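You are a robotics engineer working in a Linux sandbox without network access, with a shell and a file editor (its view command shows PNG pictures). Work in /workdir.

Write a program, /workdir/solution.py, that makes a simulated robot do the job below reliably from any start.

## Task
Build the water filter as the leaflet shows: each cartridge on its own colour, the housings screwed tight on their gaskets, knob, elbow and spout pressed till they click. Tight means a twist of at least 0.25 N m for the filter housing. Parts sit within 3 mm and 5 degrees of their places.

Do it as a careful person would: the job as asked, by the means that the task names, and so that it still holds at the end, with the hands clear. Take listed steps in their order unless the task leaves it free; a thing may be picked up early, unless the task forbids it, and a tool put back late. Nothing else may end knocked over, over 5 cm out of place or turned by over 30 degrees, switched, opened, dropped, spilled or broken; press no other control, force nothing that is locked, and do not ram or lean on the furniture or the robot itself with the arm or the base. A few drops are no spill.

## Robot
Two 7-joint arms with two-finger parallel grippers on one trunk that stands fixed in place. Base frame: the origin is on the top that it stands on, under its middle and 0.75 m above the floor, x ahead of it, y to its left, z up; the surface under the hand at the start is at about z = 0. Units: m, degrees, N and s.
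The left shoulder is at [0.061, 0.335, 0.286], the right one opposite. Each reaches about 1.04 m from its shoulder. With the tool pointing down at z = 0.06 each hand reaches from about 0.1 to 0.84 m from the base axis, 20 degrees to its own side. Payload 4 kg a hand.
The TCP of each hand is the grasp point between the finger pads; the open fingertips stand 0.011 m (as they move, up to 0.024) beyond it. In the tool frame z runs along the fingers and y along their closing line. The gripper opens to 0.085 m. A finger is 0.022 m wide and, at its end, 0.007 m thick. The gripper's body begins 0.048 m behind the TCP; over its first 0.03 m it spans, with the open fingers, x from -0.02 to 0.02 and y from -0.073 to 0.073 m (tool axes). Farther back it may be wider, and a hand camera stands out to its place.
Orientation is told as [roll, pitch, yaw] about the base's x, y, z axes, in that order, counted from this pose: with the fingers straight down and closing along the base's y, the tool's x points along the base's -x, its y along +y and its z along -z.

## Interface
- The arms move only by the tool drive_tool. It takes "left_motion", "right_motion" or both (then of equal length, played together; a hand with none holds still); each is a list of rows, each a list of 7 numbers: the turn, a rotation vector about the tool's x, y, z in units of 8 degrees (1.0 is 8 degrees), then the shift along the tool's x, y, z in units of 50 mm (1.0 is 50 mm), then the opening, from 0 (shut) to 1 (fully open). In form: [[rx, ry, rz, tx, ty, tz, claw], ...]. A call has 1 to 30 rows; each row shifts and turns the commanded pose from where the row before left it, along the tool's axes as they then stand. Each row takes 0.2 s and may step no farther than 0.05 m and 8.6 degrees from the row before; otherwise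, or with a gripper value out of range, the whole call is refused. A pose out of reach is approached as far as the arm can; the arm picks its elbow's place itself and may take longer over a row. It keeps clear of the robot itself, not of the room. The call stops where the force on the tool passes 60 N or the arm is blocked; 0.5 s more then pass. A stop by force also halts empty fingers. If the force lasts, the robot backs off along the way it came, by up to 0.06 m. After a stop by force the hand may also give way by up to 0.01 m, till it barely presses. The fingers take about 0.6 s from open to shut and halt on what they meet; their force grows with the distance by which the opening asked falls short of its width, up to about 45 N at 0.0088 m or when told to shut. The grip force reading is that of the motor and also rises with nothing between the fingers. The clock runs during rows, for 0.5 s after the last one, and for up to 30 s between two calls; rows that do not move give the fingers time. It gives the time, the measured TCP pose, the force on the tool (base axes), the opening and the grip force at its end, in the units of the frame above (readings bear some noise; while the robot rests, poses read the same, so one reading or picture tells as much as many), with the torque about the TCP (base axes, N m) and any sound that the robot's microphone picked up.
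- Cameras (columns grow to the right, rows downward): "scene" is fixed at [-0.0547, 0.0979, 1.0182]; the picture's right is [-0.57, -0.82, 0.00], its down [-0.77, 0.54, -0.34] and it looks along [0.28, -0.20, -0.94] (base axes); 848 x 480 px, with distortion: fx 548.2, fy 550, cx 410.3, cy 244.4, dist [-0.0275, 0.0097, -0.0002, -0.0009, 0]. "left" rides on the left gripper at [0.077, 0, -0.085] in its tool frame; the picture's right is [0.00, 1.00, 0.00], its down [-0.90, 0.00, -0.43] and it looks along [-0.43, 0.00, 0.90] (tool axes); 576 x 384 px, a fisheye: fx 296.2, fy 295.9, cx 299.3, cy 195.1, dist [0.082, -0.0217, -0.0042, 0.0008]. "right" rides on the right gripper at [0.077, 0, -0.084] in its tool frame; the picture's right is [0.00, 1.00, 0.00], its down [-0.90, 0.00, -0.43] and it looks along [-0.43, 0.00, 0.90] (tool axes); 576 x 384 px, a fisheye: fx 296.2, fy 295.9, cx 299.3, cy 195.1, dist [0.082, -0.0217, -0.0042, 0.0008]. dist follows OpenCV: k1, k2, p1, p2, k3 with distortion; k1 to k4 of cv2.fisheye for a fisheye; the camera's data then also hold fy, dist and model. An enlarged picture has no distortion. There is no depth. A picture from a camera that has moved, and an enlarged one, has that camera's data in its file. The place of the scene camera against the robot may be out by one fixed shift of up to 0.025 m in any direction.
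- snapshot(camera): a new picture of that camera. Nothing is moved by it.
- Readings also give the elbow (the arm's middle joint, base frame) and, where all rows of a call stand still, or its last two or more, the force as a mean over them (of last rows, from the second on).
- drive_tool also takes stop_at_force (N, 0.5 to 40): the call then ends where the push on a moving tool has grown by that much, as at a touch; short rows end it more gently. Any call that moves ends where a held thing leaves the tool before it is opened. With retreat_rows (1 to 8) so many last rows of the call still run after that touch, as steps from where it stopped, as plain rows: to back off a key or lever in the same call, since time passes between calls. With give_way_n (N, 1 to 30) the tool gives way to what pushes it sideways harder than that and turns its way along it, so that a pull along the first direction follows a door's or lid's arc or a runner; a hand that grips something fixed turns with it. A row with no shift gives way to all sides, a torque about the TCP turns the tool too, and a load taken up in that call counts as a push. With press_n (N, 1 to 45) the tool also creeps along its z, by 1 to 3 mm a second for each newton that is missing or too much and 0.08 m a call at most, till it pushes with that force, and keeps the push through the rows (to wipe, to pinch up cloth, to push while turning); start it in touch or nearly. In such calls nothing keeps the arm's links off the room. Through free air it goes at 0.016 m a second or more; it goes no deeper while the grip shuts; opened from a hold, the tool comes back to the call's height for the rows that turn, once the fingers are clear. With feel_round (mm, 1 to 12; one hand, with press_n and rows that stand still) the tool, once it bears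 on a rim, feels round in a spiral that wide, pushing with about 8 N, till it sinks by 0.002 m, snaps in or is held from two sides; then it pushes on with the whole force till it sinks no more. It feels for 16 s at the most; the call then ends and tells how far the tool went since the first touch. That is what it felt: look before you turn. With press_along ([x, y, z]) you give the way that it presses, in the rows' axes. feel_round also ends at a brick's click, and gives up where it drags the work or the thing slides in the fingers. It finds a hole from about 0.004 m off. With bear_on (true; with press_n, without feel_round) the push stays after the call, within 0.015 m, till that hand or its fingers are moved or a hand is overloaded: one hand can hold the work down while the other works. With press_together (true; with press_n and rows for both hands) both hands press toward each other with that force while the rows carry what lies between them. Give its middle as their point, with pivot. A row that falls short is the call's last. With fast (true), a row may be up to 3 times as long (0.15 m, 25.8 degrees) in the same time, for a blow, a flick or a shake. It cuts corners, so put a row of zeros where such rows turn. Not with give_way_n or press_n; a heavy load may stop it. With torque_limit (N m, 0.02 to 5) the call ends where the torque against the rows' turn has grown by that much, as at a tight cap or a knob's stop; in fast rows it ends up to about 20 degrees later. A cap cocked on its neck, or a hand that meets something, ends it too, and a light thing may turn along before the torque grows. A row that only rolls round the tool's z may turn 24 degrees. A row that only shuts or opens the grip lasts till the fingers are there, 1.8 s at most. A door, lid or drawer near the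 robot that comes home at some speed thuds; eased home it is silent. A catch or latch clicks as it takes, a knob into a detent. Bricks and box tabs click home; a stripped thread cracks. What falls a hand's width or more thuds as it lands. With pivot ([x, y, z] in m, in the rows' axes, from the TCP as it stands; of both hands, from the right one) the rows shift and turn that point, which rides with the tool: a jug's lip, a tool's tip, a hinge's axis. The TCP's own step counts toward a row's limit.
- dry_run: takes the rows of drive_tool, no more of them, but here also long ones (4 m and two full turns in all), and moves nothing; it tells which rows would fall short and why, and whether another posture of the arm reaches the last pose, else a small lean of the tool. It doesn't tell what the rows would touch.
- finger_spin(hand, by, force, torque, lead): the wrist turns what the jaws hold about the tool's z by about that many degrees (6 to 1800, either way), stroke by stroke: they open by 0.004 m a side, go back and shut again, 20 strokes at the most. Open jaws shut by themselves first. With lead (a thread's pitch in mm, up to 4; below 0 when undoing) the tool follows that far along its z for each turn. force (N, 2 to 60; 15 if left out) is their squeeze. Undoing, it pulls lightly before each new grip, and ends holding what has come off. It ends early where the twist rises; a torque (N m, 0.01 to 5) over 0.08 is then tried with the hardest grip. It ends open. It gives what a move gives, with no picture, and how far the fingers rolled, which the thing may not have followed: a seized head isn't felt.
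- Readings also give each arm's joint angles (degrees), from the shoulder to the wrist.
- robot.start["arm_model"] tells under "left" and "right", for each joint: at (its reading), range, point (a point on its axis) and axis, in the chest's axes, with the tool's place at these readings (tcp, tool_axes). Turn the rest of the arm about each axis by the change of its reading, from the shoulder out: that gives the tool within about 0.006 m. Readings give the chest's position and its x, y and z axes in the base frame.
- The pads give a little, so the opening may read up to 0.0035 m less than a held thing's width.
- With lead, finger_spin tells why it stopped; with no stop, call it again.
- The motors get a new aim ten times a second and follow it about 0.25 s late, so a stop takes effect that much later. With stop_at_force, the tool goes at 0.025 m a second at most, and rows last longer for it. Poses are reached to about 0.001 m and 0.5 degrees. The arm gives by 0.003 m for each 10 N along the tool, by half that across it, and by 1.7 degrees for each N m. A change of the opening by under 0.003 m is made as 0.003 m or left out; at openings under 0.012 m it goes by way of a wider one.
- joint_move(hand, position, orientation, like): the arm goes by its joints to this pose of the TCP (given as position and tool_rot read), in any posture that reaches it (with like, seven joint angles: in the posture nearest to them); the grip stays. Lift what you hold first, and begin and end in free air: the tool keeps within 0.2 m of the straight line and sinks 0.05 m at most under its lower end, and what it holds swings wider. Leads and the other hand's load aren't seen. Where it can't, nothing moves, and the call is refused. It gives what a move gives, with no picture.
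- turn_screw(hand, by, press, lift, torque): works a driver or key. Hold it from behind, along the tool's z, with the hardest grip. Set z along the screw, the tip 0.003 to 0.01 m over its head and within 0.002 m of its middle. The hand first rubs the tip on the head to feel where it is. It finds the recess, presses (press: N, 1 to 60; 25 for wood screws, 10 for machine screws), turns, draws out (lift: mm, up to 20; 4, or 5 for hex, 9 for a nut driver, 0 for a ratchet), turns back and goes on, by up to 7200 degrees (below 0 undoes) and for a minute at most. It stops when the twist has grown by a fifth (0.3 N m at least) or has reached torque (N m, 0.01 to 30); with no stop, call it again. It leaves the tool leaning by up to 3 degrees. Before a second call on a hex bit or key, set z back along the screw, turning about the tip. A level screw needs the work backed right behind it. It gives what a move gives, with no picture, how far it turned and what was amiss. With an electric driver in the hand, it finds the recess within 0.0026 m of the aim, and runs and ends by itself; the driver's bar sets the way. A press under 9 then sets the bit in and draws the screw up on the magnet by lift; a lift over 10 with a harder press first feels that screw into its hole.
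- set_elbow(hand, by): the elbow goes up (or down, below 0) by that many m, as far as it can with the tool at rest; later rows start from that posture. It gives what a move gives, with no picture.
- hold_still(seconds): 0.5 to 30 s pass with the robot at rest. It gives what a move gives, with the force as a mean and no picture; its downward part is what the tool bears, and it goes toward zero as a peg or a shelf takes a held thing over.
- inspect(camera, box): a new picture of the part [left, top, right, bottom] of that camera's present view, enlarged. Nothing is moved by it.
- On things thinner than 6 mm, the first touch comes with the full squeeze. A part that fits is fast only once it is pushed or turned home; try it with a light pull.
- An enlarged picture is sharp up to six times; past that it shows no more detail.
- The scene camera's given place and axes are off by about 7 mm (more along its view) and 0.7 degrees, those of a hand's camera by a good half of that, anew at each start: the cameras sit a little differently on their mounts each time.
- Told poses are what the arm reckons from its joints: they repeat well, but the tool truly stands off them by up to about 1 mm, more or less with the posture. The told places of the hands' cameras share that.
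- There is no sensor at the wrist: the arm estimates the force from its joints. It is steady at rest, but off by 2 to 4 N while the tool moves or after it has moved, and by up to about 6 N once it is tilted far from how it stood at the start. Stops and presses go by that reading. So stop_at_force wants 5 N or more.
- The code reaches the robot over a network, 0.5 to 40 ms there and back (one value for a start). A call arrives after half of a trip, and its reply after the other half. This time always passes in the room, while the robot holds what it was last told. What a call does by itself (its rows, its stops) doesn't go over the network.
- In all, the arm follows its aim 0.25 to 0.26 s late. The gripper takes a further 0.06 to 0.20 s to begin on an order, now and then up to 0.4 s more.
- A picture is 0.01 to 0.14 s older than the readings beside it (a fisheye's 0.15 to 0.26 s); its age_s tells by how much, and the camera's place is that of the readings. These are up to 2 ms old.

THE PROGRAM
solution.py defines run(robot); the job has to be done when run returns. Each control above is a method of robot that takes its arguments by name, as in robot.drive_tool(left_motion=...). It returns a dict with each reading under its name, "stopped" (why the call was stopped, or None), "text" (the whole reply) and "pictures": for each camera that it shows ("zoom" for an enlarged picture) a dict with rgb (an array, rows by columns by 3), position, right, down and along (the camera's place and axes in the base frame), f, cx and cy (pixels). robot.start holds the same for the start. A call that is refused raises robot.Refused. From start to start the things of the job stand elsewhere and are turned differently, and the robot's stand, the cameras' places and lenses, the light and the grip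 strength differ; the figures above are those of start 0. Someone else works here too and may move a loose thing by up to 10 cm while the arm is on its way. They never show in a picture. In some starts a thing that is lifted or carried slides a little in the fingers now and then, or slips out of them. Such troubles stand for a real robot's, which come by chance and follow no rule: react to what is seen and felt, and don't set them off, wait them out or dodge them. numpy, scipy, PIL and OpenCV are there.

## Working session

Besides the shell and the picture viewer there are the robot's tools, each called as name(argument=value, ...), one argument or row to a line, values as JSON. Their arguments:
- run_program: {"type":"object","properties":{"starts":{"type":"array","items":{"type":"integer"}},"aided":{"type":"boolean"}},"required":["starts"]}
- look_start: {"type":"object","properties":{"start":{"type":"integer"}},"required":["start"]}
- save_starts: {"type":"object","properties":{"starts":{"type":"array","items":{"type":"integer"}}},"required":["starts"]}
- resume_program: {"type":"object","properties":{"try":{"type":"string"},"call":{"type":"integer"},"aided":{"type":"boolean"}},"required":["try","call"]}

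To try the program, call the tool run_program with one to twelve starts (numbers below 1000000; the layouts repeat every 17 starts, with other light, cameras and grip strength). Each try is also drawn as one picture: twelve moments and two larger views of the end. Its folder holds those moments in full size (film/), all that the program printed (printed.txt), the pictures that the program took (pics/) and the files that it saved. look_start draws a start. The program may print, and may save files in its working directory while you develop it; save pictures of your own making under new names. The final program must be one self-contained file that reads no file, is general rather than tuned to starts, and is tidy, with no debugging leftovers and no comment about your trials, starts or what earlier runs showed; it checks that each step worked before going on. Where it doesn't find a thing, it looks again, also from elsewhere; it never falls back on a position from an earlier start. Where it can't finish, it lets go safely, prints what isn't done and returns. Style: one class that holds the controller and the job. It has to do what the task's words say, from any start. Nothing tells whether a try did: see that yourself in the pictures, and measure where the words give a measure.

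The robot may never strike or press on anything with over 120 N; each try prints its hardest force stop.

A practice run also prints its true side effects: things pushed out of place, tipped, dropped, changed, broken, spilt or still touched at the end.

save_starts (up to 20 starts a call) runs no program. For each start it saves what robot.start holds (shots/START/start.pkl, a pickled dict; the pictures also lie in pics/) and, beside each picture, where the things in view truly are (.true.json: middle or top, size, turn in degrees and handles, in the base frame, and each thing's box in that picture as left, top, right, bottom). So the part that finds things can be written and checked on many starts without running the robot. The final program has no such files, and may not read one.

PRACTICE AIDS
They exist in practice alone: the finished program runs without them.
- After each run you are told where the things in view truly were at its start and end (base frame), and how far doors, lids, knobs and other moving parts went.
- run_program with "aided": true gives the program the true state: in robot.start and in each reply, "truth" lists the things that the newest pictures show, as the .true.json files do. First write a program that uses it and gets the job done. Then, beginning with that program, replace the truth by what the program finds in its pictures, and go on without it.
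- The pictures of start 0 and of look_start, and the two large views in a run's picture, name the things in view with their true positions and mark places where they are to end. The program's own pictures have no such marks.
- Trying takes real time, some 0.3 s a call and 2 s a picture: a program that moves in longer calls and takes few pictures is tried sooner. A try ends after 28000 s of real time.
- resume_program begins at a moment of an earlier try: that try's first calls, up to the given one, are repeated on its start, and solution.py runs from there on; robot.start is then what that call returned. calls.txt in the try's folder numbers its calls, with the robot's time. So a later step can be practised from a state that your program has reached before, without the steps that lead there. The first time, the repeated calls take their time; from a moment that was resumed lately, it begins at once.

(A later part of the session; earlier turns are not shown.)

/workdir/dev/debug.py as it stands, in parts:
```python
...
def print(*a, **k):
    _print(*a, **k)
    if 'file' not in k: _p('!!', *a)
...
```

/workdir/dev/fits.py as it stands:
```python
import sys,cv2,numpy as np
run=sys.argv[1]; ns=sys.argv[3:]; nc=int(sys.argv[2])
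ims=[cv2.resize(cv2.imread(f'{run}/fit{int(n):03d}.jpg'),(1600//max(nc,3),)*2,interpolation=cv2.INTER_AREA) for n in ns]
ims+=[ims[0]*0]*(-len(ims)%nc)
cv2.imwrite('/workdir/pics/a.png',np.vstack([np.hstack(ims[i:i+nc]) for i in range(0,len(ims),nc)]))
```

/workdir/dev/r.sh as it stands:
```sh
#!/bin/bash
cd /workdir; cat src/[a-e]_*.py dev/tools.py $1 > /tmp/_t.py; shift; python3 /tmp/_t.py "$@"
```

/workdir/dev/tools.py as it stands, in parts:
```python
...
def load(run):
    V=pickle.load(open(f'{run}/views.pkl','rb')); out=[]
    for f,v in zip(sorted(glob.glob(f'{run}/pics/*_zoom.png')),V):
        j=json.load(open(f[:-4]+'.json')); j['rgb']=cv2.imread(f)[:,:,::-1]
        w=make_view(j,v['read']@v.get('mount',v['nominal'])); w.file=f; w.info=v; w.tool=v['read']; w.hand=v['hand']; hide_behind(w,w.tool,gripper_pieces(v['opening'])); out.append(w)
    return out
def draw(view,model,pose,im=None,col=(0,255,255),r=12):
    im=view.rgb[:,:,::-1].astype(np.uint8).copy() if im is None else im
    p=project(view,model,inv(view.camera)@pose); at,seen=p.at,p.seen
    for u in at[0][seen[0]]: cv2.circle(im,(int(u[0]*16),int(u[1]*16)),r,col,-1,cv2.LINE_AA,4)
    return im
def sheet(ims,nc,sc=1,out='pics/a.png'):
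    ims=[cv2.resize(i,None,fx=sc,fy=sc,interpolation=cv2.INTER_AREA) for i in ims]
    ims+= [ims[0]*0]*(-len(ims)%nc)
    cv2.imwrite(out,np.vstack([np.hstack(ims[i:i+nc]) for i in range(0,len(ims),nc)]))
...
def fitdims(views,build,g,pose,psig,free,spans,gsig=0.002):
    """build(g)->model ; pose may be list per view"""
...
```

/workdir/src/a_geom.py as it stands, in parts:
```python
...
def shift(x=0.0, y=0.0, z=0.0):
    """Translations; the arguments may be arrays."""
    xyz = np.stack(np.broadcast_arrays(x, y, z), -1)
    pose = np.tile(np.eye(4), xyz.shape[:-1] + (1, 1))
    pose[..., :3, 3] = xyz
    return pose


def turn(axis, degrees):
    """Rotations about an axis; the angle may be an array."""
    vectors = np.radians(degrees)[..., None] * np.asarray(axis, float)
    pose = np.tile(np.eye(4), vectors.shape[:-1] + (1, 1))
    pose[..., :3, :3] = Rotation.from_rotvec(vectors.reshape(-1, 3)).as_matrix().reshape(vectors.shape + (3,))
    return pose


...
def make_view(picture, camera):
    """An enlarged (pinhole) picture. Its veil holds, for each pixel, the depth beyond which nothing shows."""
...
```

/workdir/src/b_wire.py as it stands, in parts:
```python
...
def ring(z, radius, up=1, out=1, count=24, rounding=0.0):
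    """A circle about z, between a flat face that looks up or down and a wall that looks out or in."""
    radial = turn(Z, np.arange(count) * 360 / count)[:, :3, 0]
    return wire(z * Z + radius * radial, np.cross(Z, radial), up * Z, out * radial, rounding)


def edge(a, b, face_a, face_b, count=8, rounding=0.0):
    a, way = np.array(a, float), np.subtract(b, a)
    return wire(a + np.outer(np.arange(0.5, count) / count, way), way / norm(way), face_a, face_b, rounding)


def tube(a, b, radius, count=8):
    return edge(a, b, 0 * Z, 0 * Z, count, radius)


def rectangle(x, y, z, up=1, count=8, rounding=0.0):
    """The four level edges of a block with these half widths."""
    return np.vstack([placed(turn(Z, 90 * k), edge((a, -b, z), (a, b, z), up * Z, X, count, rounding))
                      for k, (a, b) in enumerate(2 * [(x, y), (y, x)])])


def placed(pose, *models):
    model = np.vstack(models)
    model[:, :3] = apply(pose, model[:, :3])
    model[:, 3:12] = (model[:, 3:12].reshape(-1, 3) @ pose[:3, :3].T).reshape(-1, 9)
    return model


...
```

```bash
cd /workdir; awk '/INSTALL gasket/{f=1} f' runs/015_start7/log.txt | cut -c1-190 | grep -v " j [lr] 0" | head -48; echo; awk '/INSTALL cartridge/{f=1} f' runs/015_start7/log.txt | cut -c1-190 | head -24; tail -25 runs/015_start7/log.txt | cut -c1-190
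```

```text
 205.9 INSTALL gasket
 205.9   plan gasket right cost 0.5 tilt 0 w 0.006 [0.3349 0.0708 0.012 ] lean 0 
 207.6       . d r 2 [425.7, -197.6, 141.5] F [-0.7, 2.1, -0.7] T 0.02 w 0.0403 q [0, 16] 
 211.0       . d r 4 [356.7, 58.1, 53.0] F [0.1, 1.8, -0.7] T -0.03 w 0.0403 q [-2, 6] 
 212.3       . d r 3 [356.8, 58.0, 52.9] F [-0.1, 1.8, -0.8] T -0.01 w 0.0204 q [-2, 6] 
 213.3    follow gasket #17 0.54 True d (-0.9 -0.8 0.2|-0.3 0.3 -0.0)
 214.2       . d r 1 [355.7, 57.6, 53.8] F [0.1, 1.5, -1.1] T -0.07 w 0.0204 q [-2, 6] 
 214.9       . d r 1 [356.1, 57.5, 53.2] F [0.4, 0.8, -1.0] T -0.09 w 0.0204 q [-2, 6] 
 214.9       . settled (0.0 0.2 0.2|0.3 -0.2 0.1)
 216.2       . d r 4 [356.3, 57.5, 35.9] F [0.4, 1.4, -1.3] T -0.1 w 0.0204 q [-2, 5] 8 
 217.2    follow gasket #18 0.56 True d (0.3 0.1 0.2|-0.1 -0.1 0.0)
 217.2       . settled (-0.1 0.1 0.1|-0.1 -0.2 0.1)
 218.4       . d r 3 [356.4, 57.8, 35.4] F [0.5, 0.7, 1.5] T -0.03 w 0.0204 q [-2, 6] 6 
 219.9       . d r 3 [357.1, 58.8, 35.5] F [0.3, 2.2, 2.8] T -0.19 w 0.0059 q [-2, 6] 
 221.9       . d r 7 [356.1, 58.6, 64.1] F [0.8, 0.5, -1.9] T -0.02 w 0.0059 q [-2, 6] 20 
 221.9   insert
 223.3       . d r 4 [355.5, 57.7, 139.9] F [-0.4, 1.8, 0.1] T -0.13 w 0.0059 q [-1, 6] 
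 225.7       . d r 2 [377.4, -79.9, 102.6] F [0.1, 0.2, -0.1] T 0.05 w 0.0059 q [0, 16] 
 226.7    load #19 0.35 d (-3.6 -0.2 3.2|0.4 -9.7 0.0)
 226.7    follow base #20 0.53 True d (0.3 -0.3 -0.1|-0.0 0.0 0.0)
 228.0       . d r 2 [377.3, -80.6, 107.8] F [-0.2, 1.7, -0.6] T -0.08 w 0.0059 q [-3, 19] 
 228.0       . settled (0.5 -0.0 -0.4|-0.3 -0.2 0.1)
 229.8       . d r 6 [377.0, -81.2, 80.2] F [0.6, 1.7, -1.6] T -0.05 w 0.0059 q [-4, 20] 8 
 230.8    load #21 0.29 d (1.2 0.0 -1.2|0.2 4.2 0.0)
 230.8    follow base #22 0.41 True d (0.0 0.1 -0.3|-0.0 0.0 0.1)
 231.7       . d r 1 [377.9, -80.2, 78.1] F [-1.0, 1.5, -1.1] T -0.01 w 0.0059 q [-1, 18] 
 231.7       . settled (0.0 0.4 0.5|-0.1 -0.1 -0.3)
 232.8       . d r 3 [374.7, -77.9, 75.5] F [0.3, 1.2, -0.6] T 0.0 w 0.0059 q [5, 11] 
 233.7       . d r 2 [374.6, -78.4, 72.7] F [0.1, 0.8, -0.5] T 0.03 w 0.0059 q [5, 11] 
 234.6       . d r 2 [377.0, -79.1, 72.9] F [-0.4, 0.4, -0.8] T -0.17 w 0.0059 q [5, 11] 
 235.5       . d r 2 [376.1, -80.0, 70.8] F [-0.5, 1.2, 1.1] T -0.12 w 0.0059 q [4, 11] 
 237.0       . d r 3 [376.0, -80.0, 70.7] F [-0.2, 1.1, 0.1] T -0.11 w 0.0207 q [4, 11] 
 238.1       . d r 3 [376.2, -79.6, 100.8] F [-1.2, 2.0, 0.5] T -0.14 w 0.0207 q [4, 11] 
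 239.1    follow base #23 0.67 True d (-0.2 -0.0 0.3|-0.0 0.0 -0.2)
 239.1    examine #24 0.49 (0.3 0.8 29.4|-1.3 -0.7 0.0) lean 1.5 False
 239.1 INSTALL gasket
 239.1   plan gasket right cost 0.6 tilt 0 w 0.006 [0.3363 0.1549 0.0113] lean 0 
 240.5       . d r 1 [376.3, -80.0, 120.0] F [0.5, 1.5, -1.4] T -0.2 w 0.0207 q [4, 12] 
 244.0       . d r 3 [355.4, 138.3, 52.4] F [-0.8, 1.1, -0.2] T 0.11 w 0.0207 q [0, -8] 
 245.0    follow gasket #25 0.46 True d (3.4 -3.4 1.0|-0.4 0.2 0.0)
 245.9       . d r 1 [359.3, 135.6, 53.0] F [-1.1, 0.6, 0.5] T 0.01 w 0.0207 q [-1, -8] 
 245.9       . settled (0.2 0.1 0.4|0.1 -0.1 0.1)
 247.2       . d r 4 [359.3, 135.5, 36.0] F [-0.2, 1.3, -0.1] T -0.08 w 0.0207 q [-1, -8] 8 
 248.2    follow gasket #26 0.51 True d (-0.1 -0.1 -0.2|-0.1 0.1 -0.0)
 248.2       . settled (0.1 0.2 0.1|0.1 0.0 0.1)
 249.5       . d r 3 [359.2, 135.4, 35.2] F [-0.7, 0.4, 2.5] T -0.09 w 0.0207 q [-1, -8] 6 
 251.0       . d r 3 [359.0, 136.3, 35.0] F [-1.0, 1.0, 2.3] T -0.06 w 0.0063 q [-1, -8] 
 252.7       . d r 6 [359.9, 135.7, 63.6] F [0.4, 1.5, -0.8] T -0.17 w 0.0063 q [-1, -8] 20 

 340.0 INSTALL cartridge
 340.0   plan cartridge right cost 0.0 tilt 0 w 0.035 [0.2367 0.1565 0.0475] lean 0 
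 343.3       . d l 15 [327.9, -244.1, 331.7] F [0.1, 0.4, 0.0] T 0.01 w 0.0207 q [-4, 21] 
 344.0       . d l 6 [328.0, -244.2, 332.2] F [-0.1, 0.8, -0.6] T 0.02 w 0.0207 q [-4, 21] 
 344.7       . d l 6 [327.7, -243.8, 334.1] F [0.1, 0.1, -0.6] T 0.01 w 0.0207 q [-4, 21] 
 344.7 !! cartridge: the left hand falls short
 344.7   plan cartridge right cost 0.0 tilt 0 w 0.035 [0.2367 0.1565 0.0475] lean 0 
 345.8       . d l 6 [327.6, -243.4, 334.6] F [-0.3, -0.2, -0.8] T 0.01 w 0.0207 q [-4, 21] 
 346.5       . d l 6 [327.7, -243.5, 335.8] F [-0.5, 0.2, -0.5] T -0.07 w 0.0207 q [-4, 21] 
 347.3       . d l 5 [326.6, -242.5, 337.0] F [-0.9, 0.1, -1.1] T -0.04 w 0.0207 q [-4, 21] 
 347.3 !! cartridge: the left hand falls short
 347.3   plan cartridge right cost 0.0 tilt 0 w 0.035 [0.2367 0.1565 0.0475] lean 0 
 348.4       . d l 5 [326.8, -242.8, 338.7] F [-0.4, 0.5, -0.6] T 0.0 w 0.0207 q [-4, 21] 
 349.1       . d l 5 [326.8, -242.6, 339.7] F [-0.7, 0.7, -1.1] T -0.06 w 0.0207 q [-4, 21] 
 349.9       . d l 5 [326.8, -242.2, 341.8] F [-0.7, 1.8, -1.3] T -0.11 w 0.0207 q [-4, 21] 
 349.9 !! cartridge: the left hand falls short
 349.9   plan cartridge right cost 0.0 tilt 0 w 0.035 [0.2367 0.1565 0.0475] lean 0 
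 351.0       . d l 5 [326.8, -242.1, 342.3] F [0.0, 1.6, -1.0] T -0.07 w 0.0207 q [-4, 21] 
 351.7       . d l 5 [326.3, -241.5, 343.7] F [-0.4, 0.9, -1.0] T -0.14 w 0.0207 q [-4, 21] 
 352.4       . d l 5 [326.3, -241.2, 345.0] F [-0.3, 0.8, -0.8] T -0.2 w 0.0207 q [-4, 21] 
 352.4 !! cartridge: the left hand falls short
 352.4   plan cartridge right cost 0.0 tilt 0 w 0.035 [0.2367 0.1565 0.0475] lean 0 
 353.6       . d l 5 [326.1, -241.1, 346.1] F [-0.5, 0.2, -0.9] T -0.13 w 0.0207 q [-4, 21] 
 354.3       . d l 5 [326.1, -240.8, 347.5] F [-0.4, 0.8, -1.2] T -0.15 w 0.0207 q [-4, 20] 
 362.5 !! cartridge: the left hand falls short
 362.5 !! Stopped, as the cartridge couldn't be fitted. Not done: cartridge, cartridge, cartridge, housing, housing, housing, spout
 363.4       . d l 4 [322.4, -233.9, 373.3] F [0.0, 0.8, -0.4] T -0.09 w 0.0207 q [-5, 20] 
 364.1       . d l 4 [322.2, -232.3, 376.2] F [-0.1, -0.2, 0.7] T 0.01 w 0.0207 q [-5, 20] 
 364.8       . d l 4 [322.1, -232.4, 377.9] F [0.3, 0.9, 0.4] T 0.01 w 0.0207 q [-5, 20] 
 364.8 Traceback (most recent call last):
  File "solution.py", line 1368, in run
    try: J.build()
         ~~~~~~~^^
  File "solution.py", line 1310, in build
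    self.park(hand)
    ~~~~~~~~~^^^^^^
  File "solution.py", line 783, in park
    self.cross(hand, RESTS[hand])
    ~~~~~~~~~~^^^^^^^^^^^^^^^^^^^
  File "solution.py", line 757, in cross
    self.settle(hand, raised(start, level), 0.01)
    ~~~~~~~~~~~^^^^^^^^^^^^^^^^^^^^^^^^^^^^^^^^^^
  File "solution.py", line 1337, in g
    r = f(self, *a, **k)
  File "solution.py", line 722, in settle
    raise RuntimeError(f"the {hand} hand falls short")
RuntimeError: the left hand falls short

 364.8 END cpu 26
```

```bash
cd /workdir; grep -v "      \. " runs/015_start4/log.txt | cut -c1-190 | head -32;  echo; grep -v "      \. " runs/015_start1/log.txt | cut -c1-190 | sed -n '1,2p;16,80p'; python3 dev/fits.py runs/015_start4 3 1 2 3 4 5 6
```

```text
  10.3   find_base
  40.4 calibrated left (-8.5 -2.0 -3.6|-0.0 -0.3 -0.4) base (338.0 -200.7 -0.3|0.0 -0.0 49.3) [[0.6800000071525574, -0.8299999833106995, 1.0700000524520874], [0.18000000715255737, -0.3100000
  49.2   find_base
  77.7 calibrated right (-0.4 4.2 -3.9|0.3 -0.0 -0.3) base (337.9 -200.6 -0.8|-0.1 0.0 49.6) [[0.6000000238418579, -0.7900000214576721, 1.0800000429153442], [0.12999999523162842, -0.25999999
  77.7 INSTALL elbow
  77.7   survey
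  85.2   found housing [ 0.2524 -0.4198  0.0549] lean 0 0.60 
  85.2   found housing [ 0.1618 -0.5182  0.0312] lean 90 0.64 
  85.2   found knob [ 0.3551 -0.4156  0.0132] lean 0 0.64 
  85.2   found elbow [ 0.3553 -0.4893  0.0215] lean 0 0.65 
  85.2   found spout [ 0.355  -0.5899  0.0726] lean 3 0.39 
  94.9   found housing [ 0.2867 -0.601   0.0326] lean 89 0.44 
 106.0   found gasket [0.3474 0.1888 0.0113] lean 0 0.73 
 106.0   found gasket [0.3475 0.1043 0.0113] lean 0 0.73 
 106.0   found gasket [0.3475 0.0202 0.0122] lean 0 0.69 
 106.0   found cartridge [0.2475 0.1047 0.0474] lean 0 0.82 [ 0.6535 -1.008   1.3547]
 106.0   found cartridge [0.2476 0.1884 0.0484] lean 0 0.73 [ 0.1503 -0.1478  1.104 ]
 106.0   found cartridge [0.2478 0.0212 0.0485] lean 0 0.73 [-0.5574 -0.7259  1.3637]
 106.0   plan elbow right cost 2.9 tilt 15 w 0.018 [ 0.3553 -0.4893  0.0215] lean 0 
 119.8    follow elbow #1 0.55 True d (0.2 0.0 -0.7|-2.2 -0.4 -0.5)
 123.6    follow elbow #2 0.57 True d (-0.1 -0.9 0.3|2.1 0.6 0.1)
 127.5   insert
 138.1    load #3 0.49 d (-1.4 -0.1 2.7|-0.1 -0.8 -0.1)
 138.1    follow base #4 0.68 True d (-0.9 1.1 -0.2|0.0 -0.0 -0.0)
 143.0    load #5 0.51 d (-2.0 0.0 2.0|0.2 -1.0 -0.1)
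 143.0    follow base #6 0.00 False d (0.0 0.0 0.0|0.0 0.0 0.0)
 143.0   find_base
 151.5 !! elbow: the base has moved
 151.5   insert
 156.8    load #7 0.54 d (0.1 -0.1 -0.0|0.1 0.3 0.0)
 156.8    follow base #8 0.72 True d (-0.1 1.3 0.3|-0.1 0.0 0.1)
 160.4    load #9 0.47 d (-0.4 -0.1 0.4|0.2 -0.2 0.0)

  10.1   find_base
  41.3 calibrated left (-0.1 -0.6 1.6|0.2 0.1 0.1) base (296.6 -207.7 0.3|0.1 -0.0 -160.3) [[0.6200000047683716, -0.7900000214576721, 1.0399999618530273], [0.1899999976158142, -0.28999999165
 108.8   found cartridge [0.1876 0.0397 0.0464] lean 0 0.81 [-0.512  -0.6134  1.2336]
 108.8   found cartridge [0.1899 0.2076 0.0449] lean 0 0.76 [ 0.1111 -0.1664  1.1755]
 108.8   found cartridge [0.1886 0.1234 0.0463] lean 0 0.75 [ 0.6498 -0.9983  1.3714]
 108.8   plan elbow right cost 1.9 tilt 0 w 0.018 [ 0.3052 -0.4888  0.0227] lean 0 
 124.3    follow elbow #1 0.68 True d (0.7 -0.1 0.2|0.7 -2.5 1.0)
 129.4    follow elbow #2 0.62 True d (-0.2 0.1 -0.2|-2.3 1.0 -0.5)
 133.5   insert
 139.2    load #3 0.52 d (-3.8 -0.0 2.5|0.4 -4.8 0.8)
 139.2    follow base #4 0.78 True d (0.3 -0.3 -0.3|0.0 -0.1 0.0)
 142.6    load #5 0.52 d (4.3 0.1 -2.8|0.3 5.5 0.5)
 142.6    follow base #6 0.00 False d (0.0 0.0 0.0|0.0 0.0 0.0)
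 142.6   find_base
 150.5 !! elbow: the base has moved
 150.5   insert
 158.2    load #7 0.54 d (0.6 -0.3 -0.4|0.6 0.8 0.1)
 158.2    follow base #8 0.79 True d (0.2 -0.4 -0.7|0.1 -0.1 -0.1)
 163.1    load #9 0.47 d (-3.0 -0.2 2.1|0.1 -1.9 -0.2)
 163.1    follow base #10 0.00 False d (0.0 0.0 0.0|0.0 0.0 0.0)
 163.1   find_base
 170.5 !! elbow: the base has moved
 170.5   insert
 178.3    load #11 0.53 d (-0.1 -0.1 0.4|0.2 0.1 0.2)
 178.3    follow base #12 0.76 True d (0.1 -0.1 -0.6|0.1 -0.1 0.1)
 181.0    load #13 0.50 d (-0.4 -0.2 0.1|0.3 0.1 -0.5)
 181.0    follow base #14 0.00 False d (0.0 0.0 0.0|0.0 0.0 0.0)
 181.0   find_base
 188.6 !! elbow: the base has moved
 188.6   insert
 193.0 !! elbow: it slipped out of the fingers
 193.0   survey
 206.1   found elbow [ 0.2483 -0.2257  0.0514] lean 0 0.49 
 229.6   plan elbow left cost 8.6 tilt 3 w 0.035 [ 0.2483 -0.2257  0.0514] lean 0 via (414.0 296.0 0.0|-0.0 -0.0 -135.0)
 256.1    follow elbow #15 0.37 True d (-4.5 -9.1 -0.7|0.2 -0.5 -3.2)
 259.9    follow elbow #16 0.35 True d (-1.8 -3.2 -1.1|0.1 -0.5 3.0)
 263.8 !! elbow: the fingers missed it
 263.8   plan elbow right cost 6.6 tilt 41 w 0.018 [ 0.242  -0.238   0.0495] lean 0 
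 280.4    follow elbow #17 0.16 False d (0.0 0.0 0.0|0.0 0.0 0.0)
 280.4 !! elbow: the elbow isn't where it was
 280.4   survey
 295.5   found elbow [ 0.2431 -0.2172  0.0415] lean 90 0.40 
 323.7   plan housing right cost 5.2 tilt 24 w 0.055 [ 0.2014 -0.4199  0.0528] lean 0 via (330.0 -70.0 0.0|0.0 0.0 0.0)
 361.6    follow housing #18 0.35 True d (0.9 2.7 0.3|-1.5 -2.4 -0.0)
 366.8    follow housing #19 0.28 True d (-1.2 1.4 0.7|-0.4 0.4 -0.3)
 370.9   set_down
 378.5    load #20 0.49 d (2.7 -0.2 -2.0|0.3 -0.3 -0.1)
 402.4   plan housing left cost 4.0 tilt 0 w 0.055 [ 0.3294 -0.0713  0.0519] lean 0 via (420.0 290.0 0.0|0.0 0.0 0.0)
 431.8    follow housing #21 0.63 True d (-0.6 -2.0 0.1|-0.0 -0.2 -0.1)
 437.6    follow housing #22 0.52 True d (-0.3 -0.3 -0.8|-0.2 0.4 -0.1)
 441.7   set_down
 447.5    load #23 0.57 d (-0.2 -0.3 -0.1|0.2 0.1 -0.0)
 453.7 !! Stopped, as the elbow couldn't be fitted. Not done: elbow, knob, gasket, gasket, gasket, cartridge, cartridge, cartridge, housing, housing, housing, spout
 458.2 END cpu 109
```

View /workdir/pics/a.png

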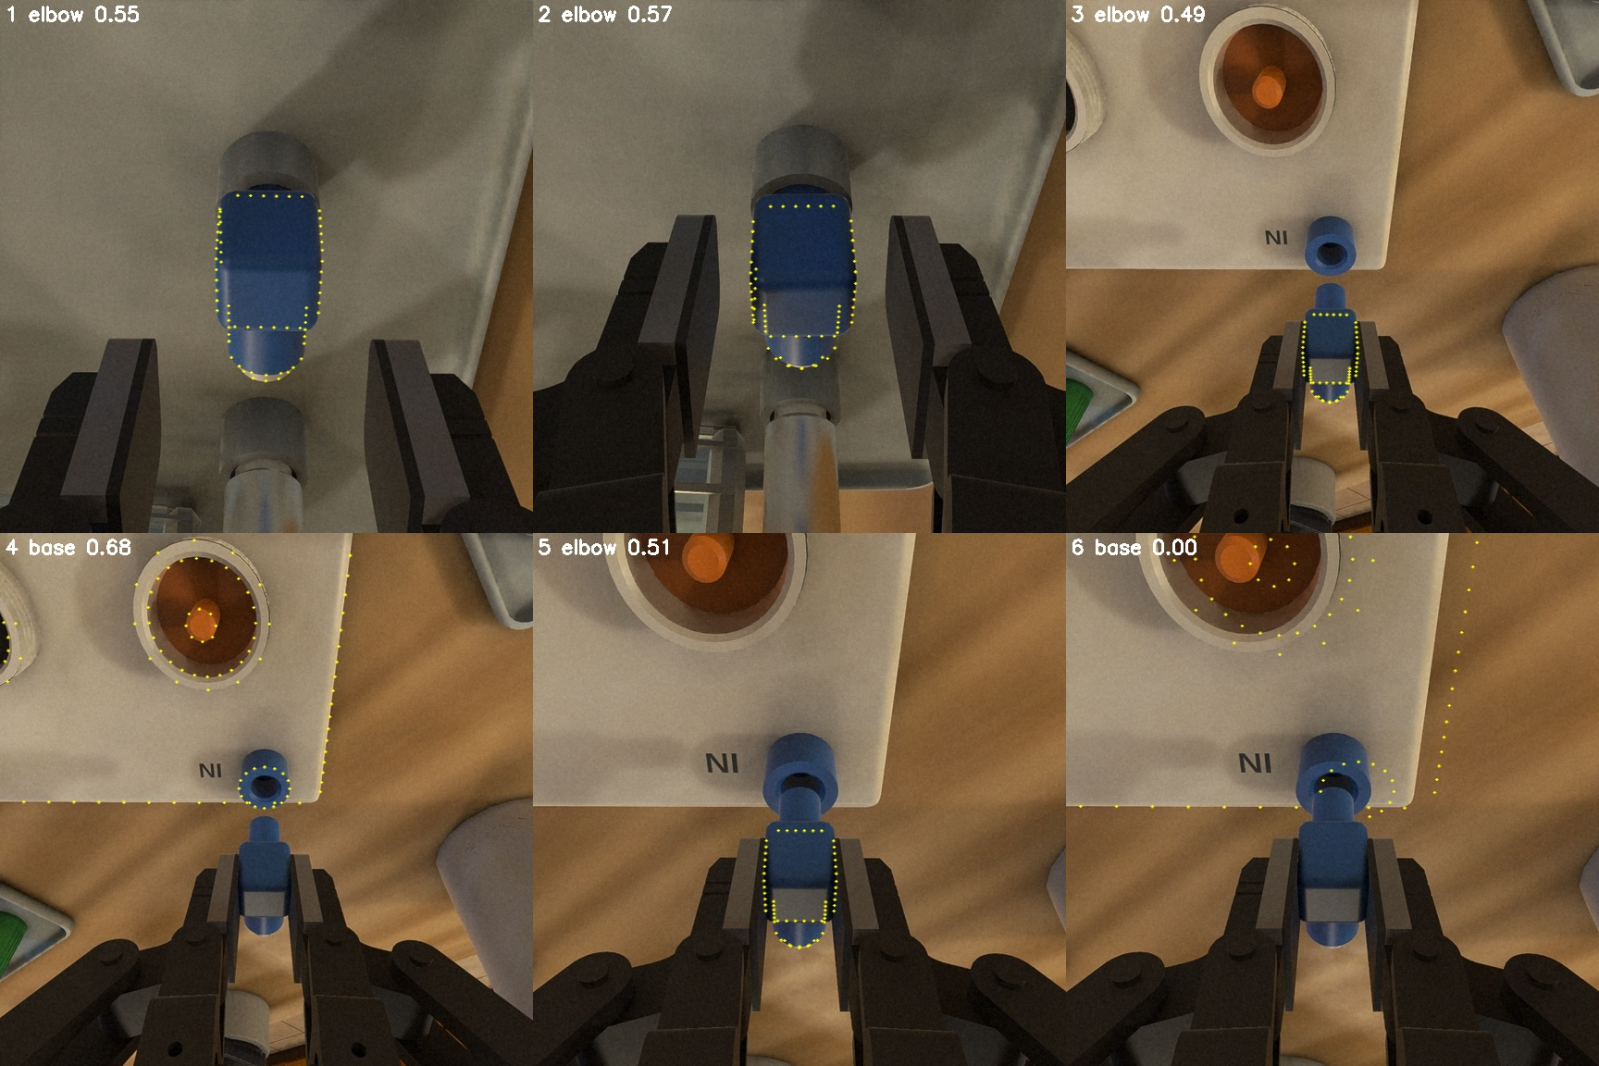

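```bash
cd /workdir; ls runs/015_start7/pics | head -30; python3 - <<'E'
import cv2,numpy as np
a=[cv2.imread(p) for p in ['runs/015_start7/fit002.jpg','runs/015_start7/fit005.jpg','runs/015_start3/fit002.jpg','runs/015_start3/fit005.jpg','runs/015_start1/fit002.jpg','runs/015_start1/fit005.jpg']]
print([x.shape for x in a])
def c(x,k):
    h=x.shape[0]; m=int(h*k); return cv2.resize(x[m:h-m,m:h-m],(530,530),interpolation=cv2.INTER_CUBIC)
b=[c(x,0.2 if i%2==0 else 0.2) for i,x in enumerate(a)]
cv2.imwrite('pics/a.png',np.vstack([np.hstack(b[0::2]),np.hstack(b[1::2])]))
E
cat dev/tools.py | head -60
```

```text
000_left.json
000_left.png
000_right.json
000_right.png
000_scene.json
000_scene.png
004_zoom.json
004_zoom.png
006_zoom.json
006_zoom.png
010_zoom.json
010_zoom.png
014_zoom.json
014_zoom.png
018_zoom.json
018_zoom.png
022_zoom.json
022_zoom.png
024_zoom.json
024_zoom.png
029_zoom.json
029_zoom.png
033_zoom.json
033_zoom.png
037_zoom.json
037_zoom.png
041_zoom.json
041_zoom.png
045_zoom.json
045_zoom.png
[(576, 576, 3), (576, 576, 3), (576, 576, 3), (576, 576, 3), (576, 576, 3), (576, 576, 3)]
import pickle,json,glob,sys,os
np.set_printoptions(precision=4,suppress=True,linewidth=200)
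def load(run):
    V=pickle.load(open(f'{run}/views.pkl','rb')); out=[]
    for f,v in zip(sorted(glob.glob(f'{run}/pics/*_zoom.png')),V):
        j=json.load(open(f[:-4]+'.json')); j['rgb']=cv2.imread(f)[:,:,::-1]
        w=make_view(j,v['read']@v.get('mount',v['nominal'])); w.file=f; w.info=v; w.tool=v['read']; w.hand=v['hand']; hide_behind(w,w.tool,gripper_pieces(v['opening'])); out.append(w)
    return out
def draw(view,model,pose,im=None,col=(0,255,255),r=12):
    im=view.rgb[:,:,::-1].astype(np.uint8).copy() if im is None else im
    p=project(view,model,inv(view.camera)@pose); at,seen=p.at,p.seen
    for u in at[0][seen[0]]: cv2.circle(im,(int(u[0]*16),int(u[1]*16)),r,col,-1,cv2.LINE_AA,4)
    return im
def sheet(ims,nc,sc=1,out='pics/a.png'):
    ims=[cv2.resize(i,None,fx=sc,fy=sc,interpolation=cv2.INTER_AREA) for i in ims]
    ims+= [ims[0]*0]*(-len(ims)%nc)
    cv2.imwrite(out,np.vstack([np.hstack(ims[i:i+nc]) for i in range(0,len(ims),nc)]))
def onplane(view,u,pose,axis,val):
    c=inv(pose)@view.camera; d=c[:3,:3]@np.append((np.array(u,float)-view.centre)/view.f,1)
    return c[:3,3]+d*(val-c[axis,3])/d[axis]
def truth(s):
    th={}
    for c in ('scene','left','right'):
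        for o in json.load(open(f'/workdir/shots/{s}/pics/000_{c}.true.json'))['things']: th[(o['name'],tuple(o['centre']))]=o
    return list(th.values())
def told(f,corr=np.zeros(6)):
    j=json.load(open(f[:-4]+'.json')); j['rgb']=cv2.imread(f)[:,:,::-1]
    v=make_view(j,camera_pose(j)@moved(np.eye(4),corr)); v.file=f; return v
def fitdims(views,build,g,pose,psig,free,spans,gsig=0.002):
    """build(g)->model ; pose may be list per view"""
    K=list(free); x=np.zeros(6+len(K)); sig=np.r_[np.maximum(psig,1e-7),[gsig]*len(K)]
    def M(x): return build({**g,**{k:g[k]+d for k,d in zip(K,x[6:])}}),moved(pose,x[:6])
    for span in spans:
        J,O,W,S=[],[],[],[]
        ms=[M(x+e) for e in 1e-6*np.eye(len(x)+1,len(x),-1)]
        for v in views:
            pr=[(q.at,q.tangents,q.depth,q.seen) for q in (project(v,m,inv(v.camera)@p) for m,p in ms)]
            at,t,d,seen=[a[0] for a in pr[0]]; u=np.flatnonzero(seen)
            if getattr(v,'mask',None) is not None: u=u[v.mask[at[u,1].astype(int),at[u,0].astype(int)]==0]
            if len(u)<5: continue
            n=t[u,::-1]*[1,-1]/norm(t[u],axis=1,keepdims=True); w=max(span*v.f/np.median(d[u]),2)
            o,wt=nearest_edges(v,at[u],n,w)
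            J.append(np.array([((p[0][0][u]-at[u])*n).sum(1)/1e-6 for p in pr[1:]]).T); O.append(o); W.append(wt); S.append(np.full(len(u),w))
        J,O,W,S=map(np.concatenate,(J,O,W,S)); st=np.zeros(len(x))
        for part in (1,.7,.5,.35,.25,.25):
            tr=W/(1+((O-J@st)/(part*S))**2)**2/(0.4*S)**2
            st=np.linalg.solve(J.T@(tr[:,None]*J)+np.diag(sig**-2),J.T@(tr*O)-x/sig**2)
        x+=st
    print('share %.2f'%np.mean((W>.2)&(abs(O-J@st)<.6*S)),'pose',(x[:3]*1e3).round(2),np.degrees(x[3:6]).round(2),{k:round(float(g[k]+d)*1e3,2) for k,d in zip(K,x[6:])})
    return M(x)
```

View /workdir/pics/a.png

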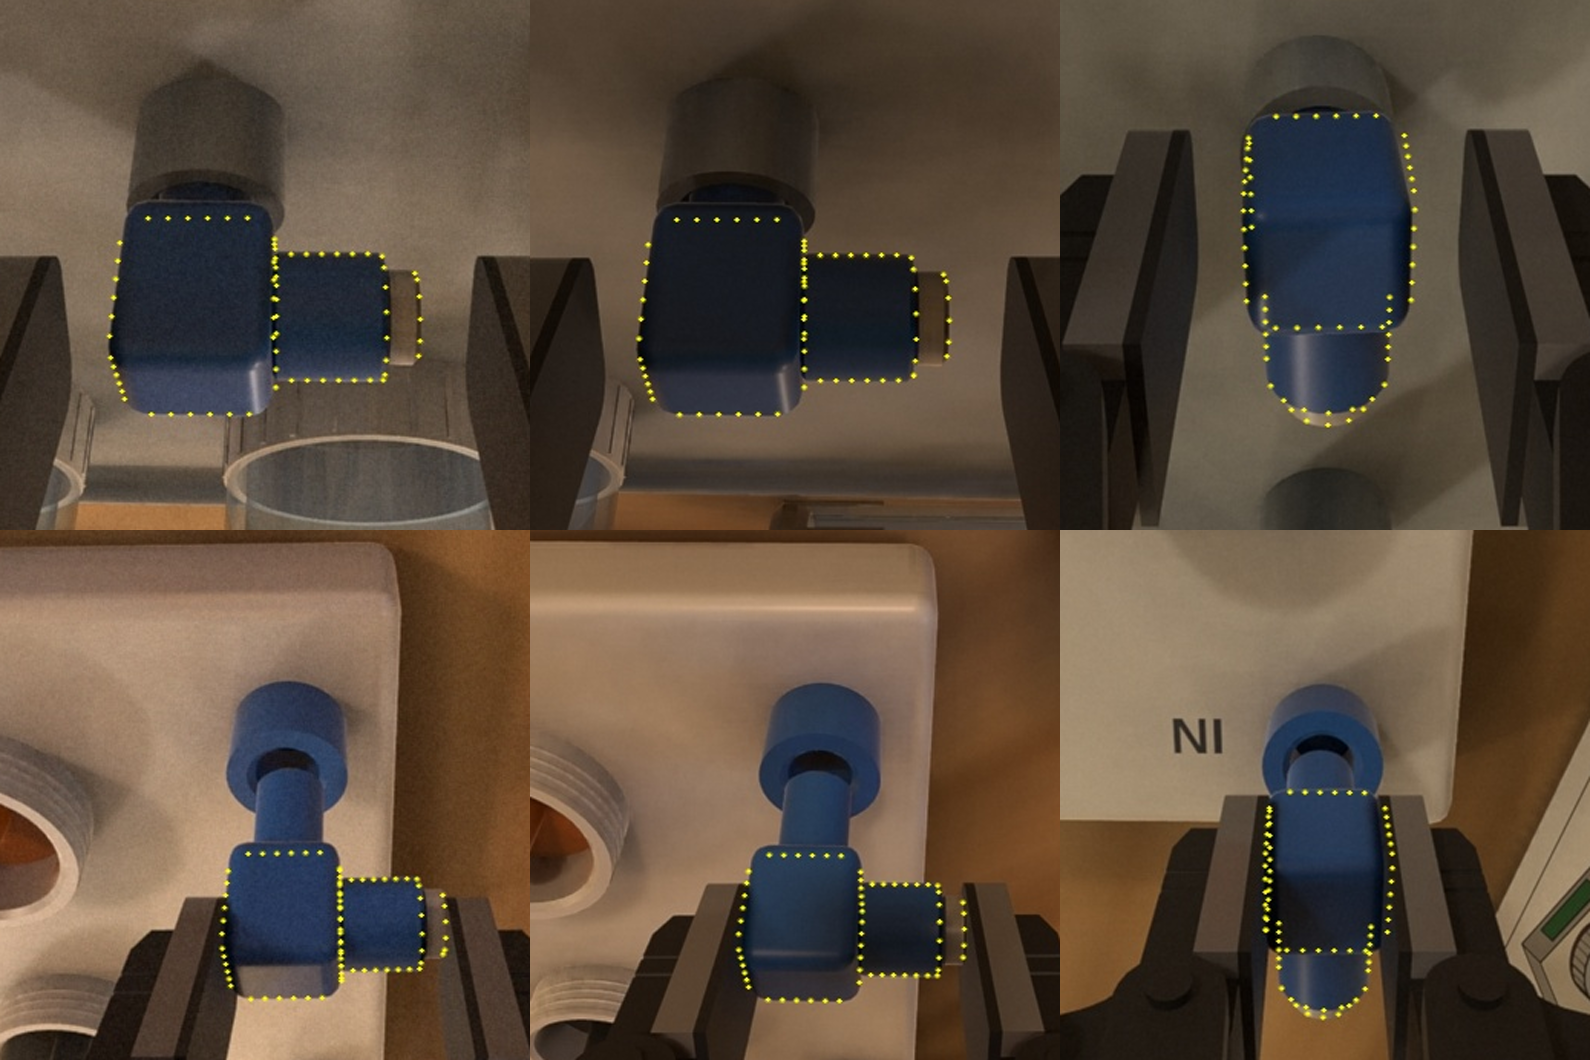

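```bash
cd /workdir; cat >> dev/tools.py <<'E'
def fitview(run,n):
    run='/workdir/runs/'+run
    F=next(f for f in pickle.load(open(f'{run}/fits.pkl','rb')) if f['n']==n)
    f=sorted(glob.glob(f'{run}/pics/*_zoom.png'))[F['pic']-1]
    j=json.load(open(f[:-4]+'.json')); j['rgb']=cv2.imread(f)[:,:,::-1]
    v=make_view(j,F['camera']); v.tool=F['tool']; v.veil=cv2.imdecode(F['veil'],-1).astype(np.float32)/1e4; v.F=F; v.file=f
    return v
E
cat > dev/t2.py <<'E'
def build(g):
    lo=g['lo']+0.002
    corner = edge((0.007, 0.007, lo), (0.007, 0.007, 0.036), X, Y, 6, 0.002)
    nose = placed(shift(z=g['nz']) @ turn(X, -90), tube((0, 0, 0.010), (0, 0, 0.021), g['nr'], 6),
                  ring(g['n1'], g['nr'], count=16), ring(g['n2'], 0.005, count=12))
    m=[nose, *(placed(turn(Z, 90 * k), corner) for k in range(4)),
                      rectangle(0.007, 0.007, 0.036, 1, 6, 0.002), rectangle(0.007, 0.007, lo, -1, 6, 0.002)]
    if HELD: m+=[tube((0,0,.002),(0,0,.012),g['sr'],6),ring(g['foot'],g['sr'],up=-1,count=20)]
    return np.vstack(m)
g=dict(lo=0.018,nz=0.029,nr=0.0073,n1=0.0216,n2=0.0256,sr=0.0065,foot=0.)
ims=[]
for run,n,HELD in [('015_start7',2,0),('015_start3',2,0),('015_start7',5,1),('015_start3',5,1),('015_start7',3,1),('015_start4',5,1)]:
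    v=fitview(run,n)
    m,p=fitdims([v],build,g,v.F['pose'],[.002]*3+[.03]*3,['lo','nz','nr','n1','n2']+['sr','foot']*HELD,np.geomspace(.0015,.0004,8),0.001)
    ims.append(draw(v,m,p)[100:476,100:476])
sheet(ims,3,1.4)
E
dev/r.sh dev/t2.py
```

```text
share 0.92 pose [-0.57 -0.42 -0.26] [-0.92 -0.45 -0.54] {'lo': 17.69, 'nz': 28.59, 'nr': 7.53, 'n1': 21.22, 'n2': 25.81}
share 0.88 pose [-0.1  -0.42 -0.01] [-0.77 -0.07 -0.4 ] {'lo': 17.96, 'nz': 28.64, 'nr': 7.36, 'n1': 21.45, 'n2': 25.58}
share 0.93 pose [-0.1  -0.1   0.36] [0.19 0.87 0.05] {'lo': 17.84, 'nz': 28.85, 'nr': 7.43, 'n1': 21.57, 'n2': 25.68, 'sr': 6.03, 'foot': -0.8}
share 0.93 pose [-0.3   0.07  0.5 ] [0.27 0.62 0.44] {'lo': 18.09, 'nz': 28.74, 'nr': 7.44, 'n1': 21.42, 'n2': 25.57, 'sr': 6.02, 'foot': -0.72}
share 0.95 pose [ 0.91 -0.34 -0.41] [0.68 1.93 0.18] {'lo': 18.23, 'nz': 28.97, 'nr': 7.34, 'n1': 21.65, 'n2': 25.68, 'sr': 6.11, 'foot': -1.78}
share 0.90 pose [ 0.44  0.23 -0.04] [-0.35  0.95  0.28] {'lo': 16.95, 'nz': 28.98, 'nr': 7.67, 'n1': 21.47, 'n2': 25.7, 'sr': 6.33, 'foot': -0.83}
```

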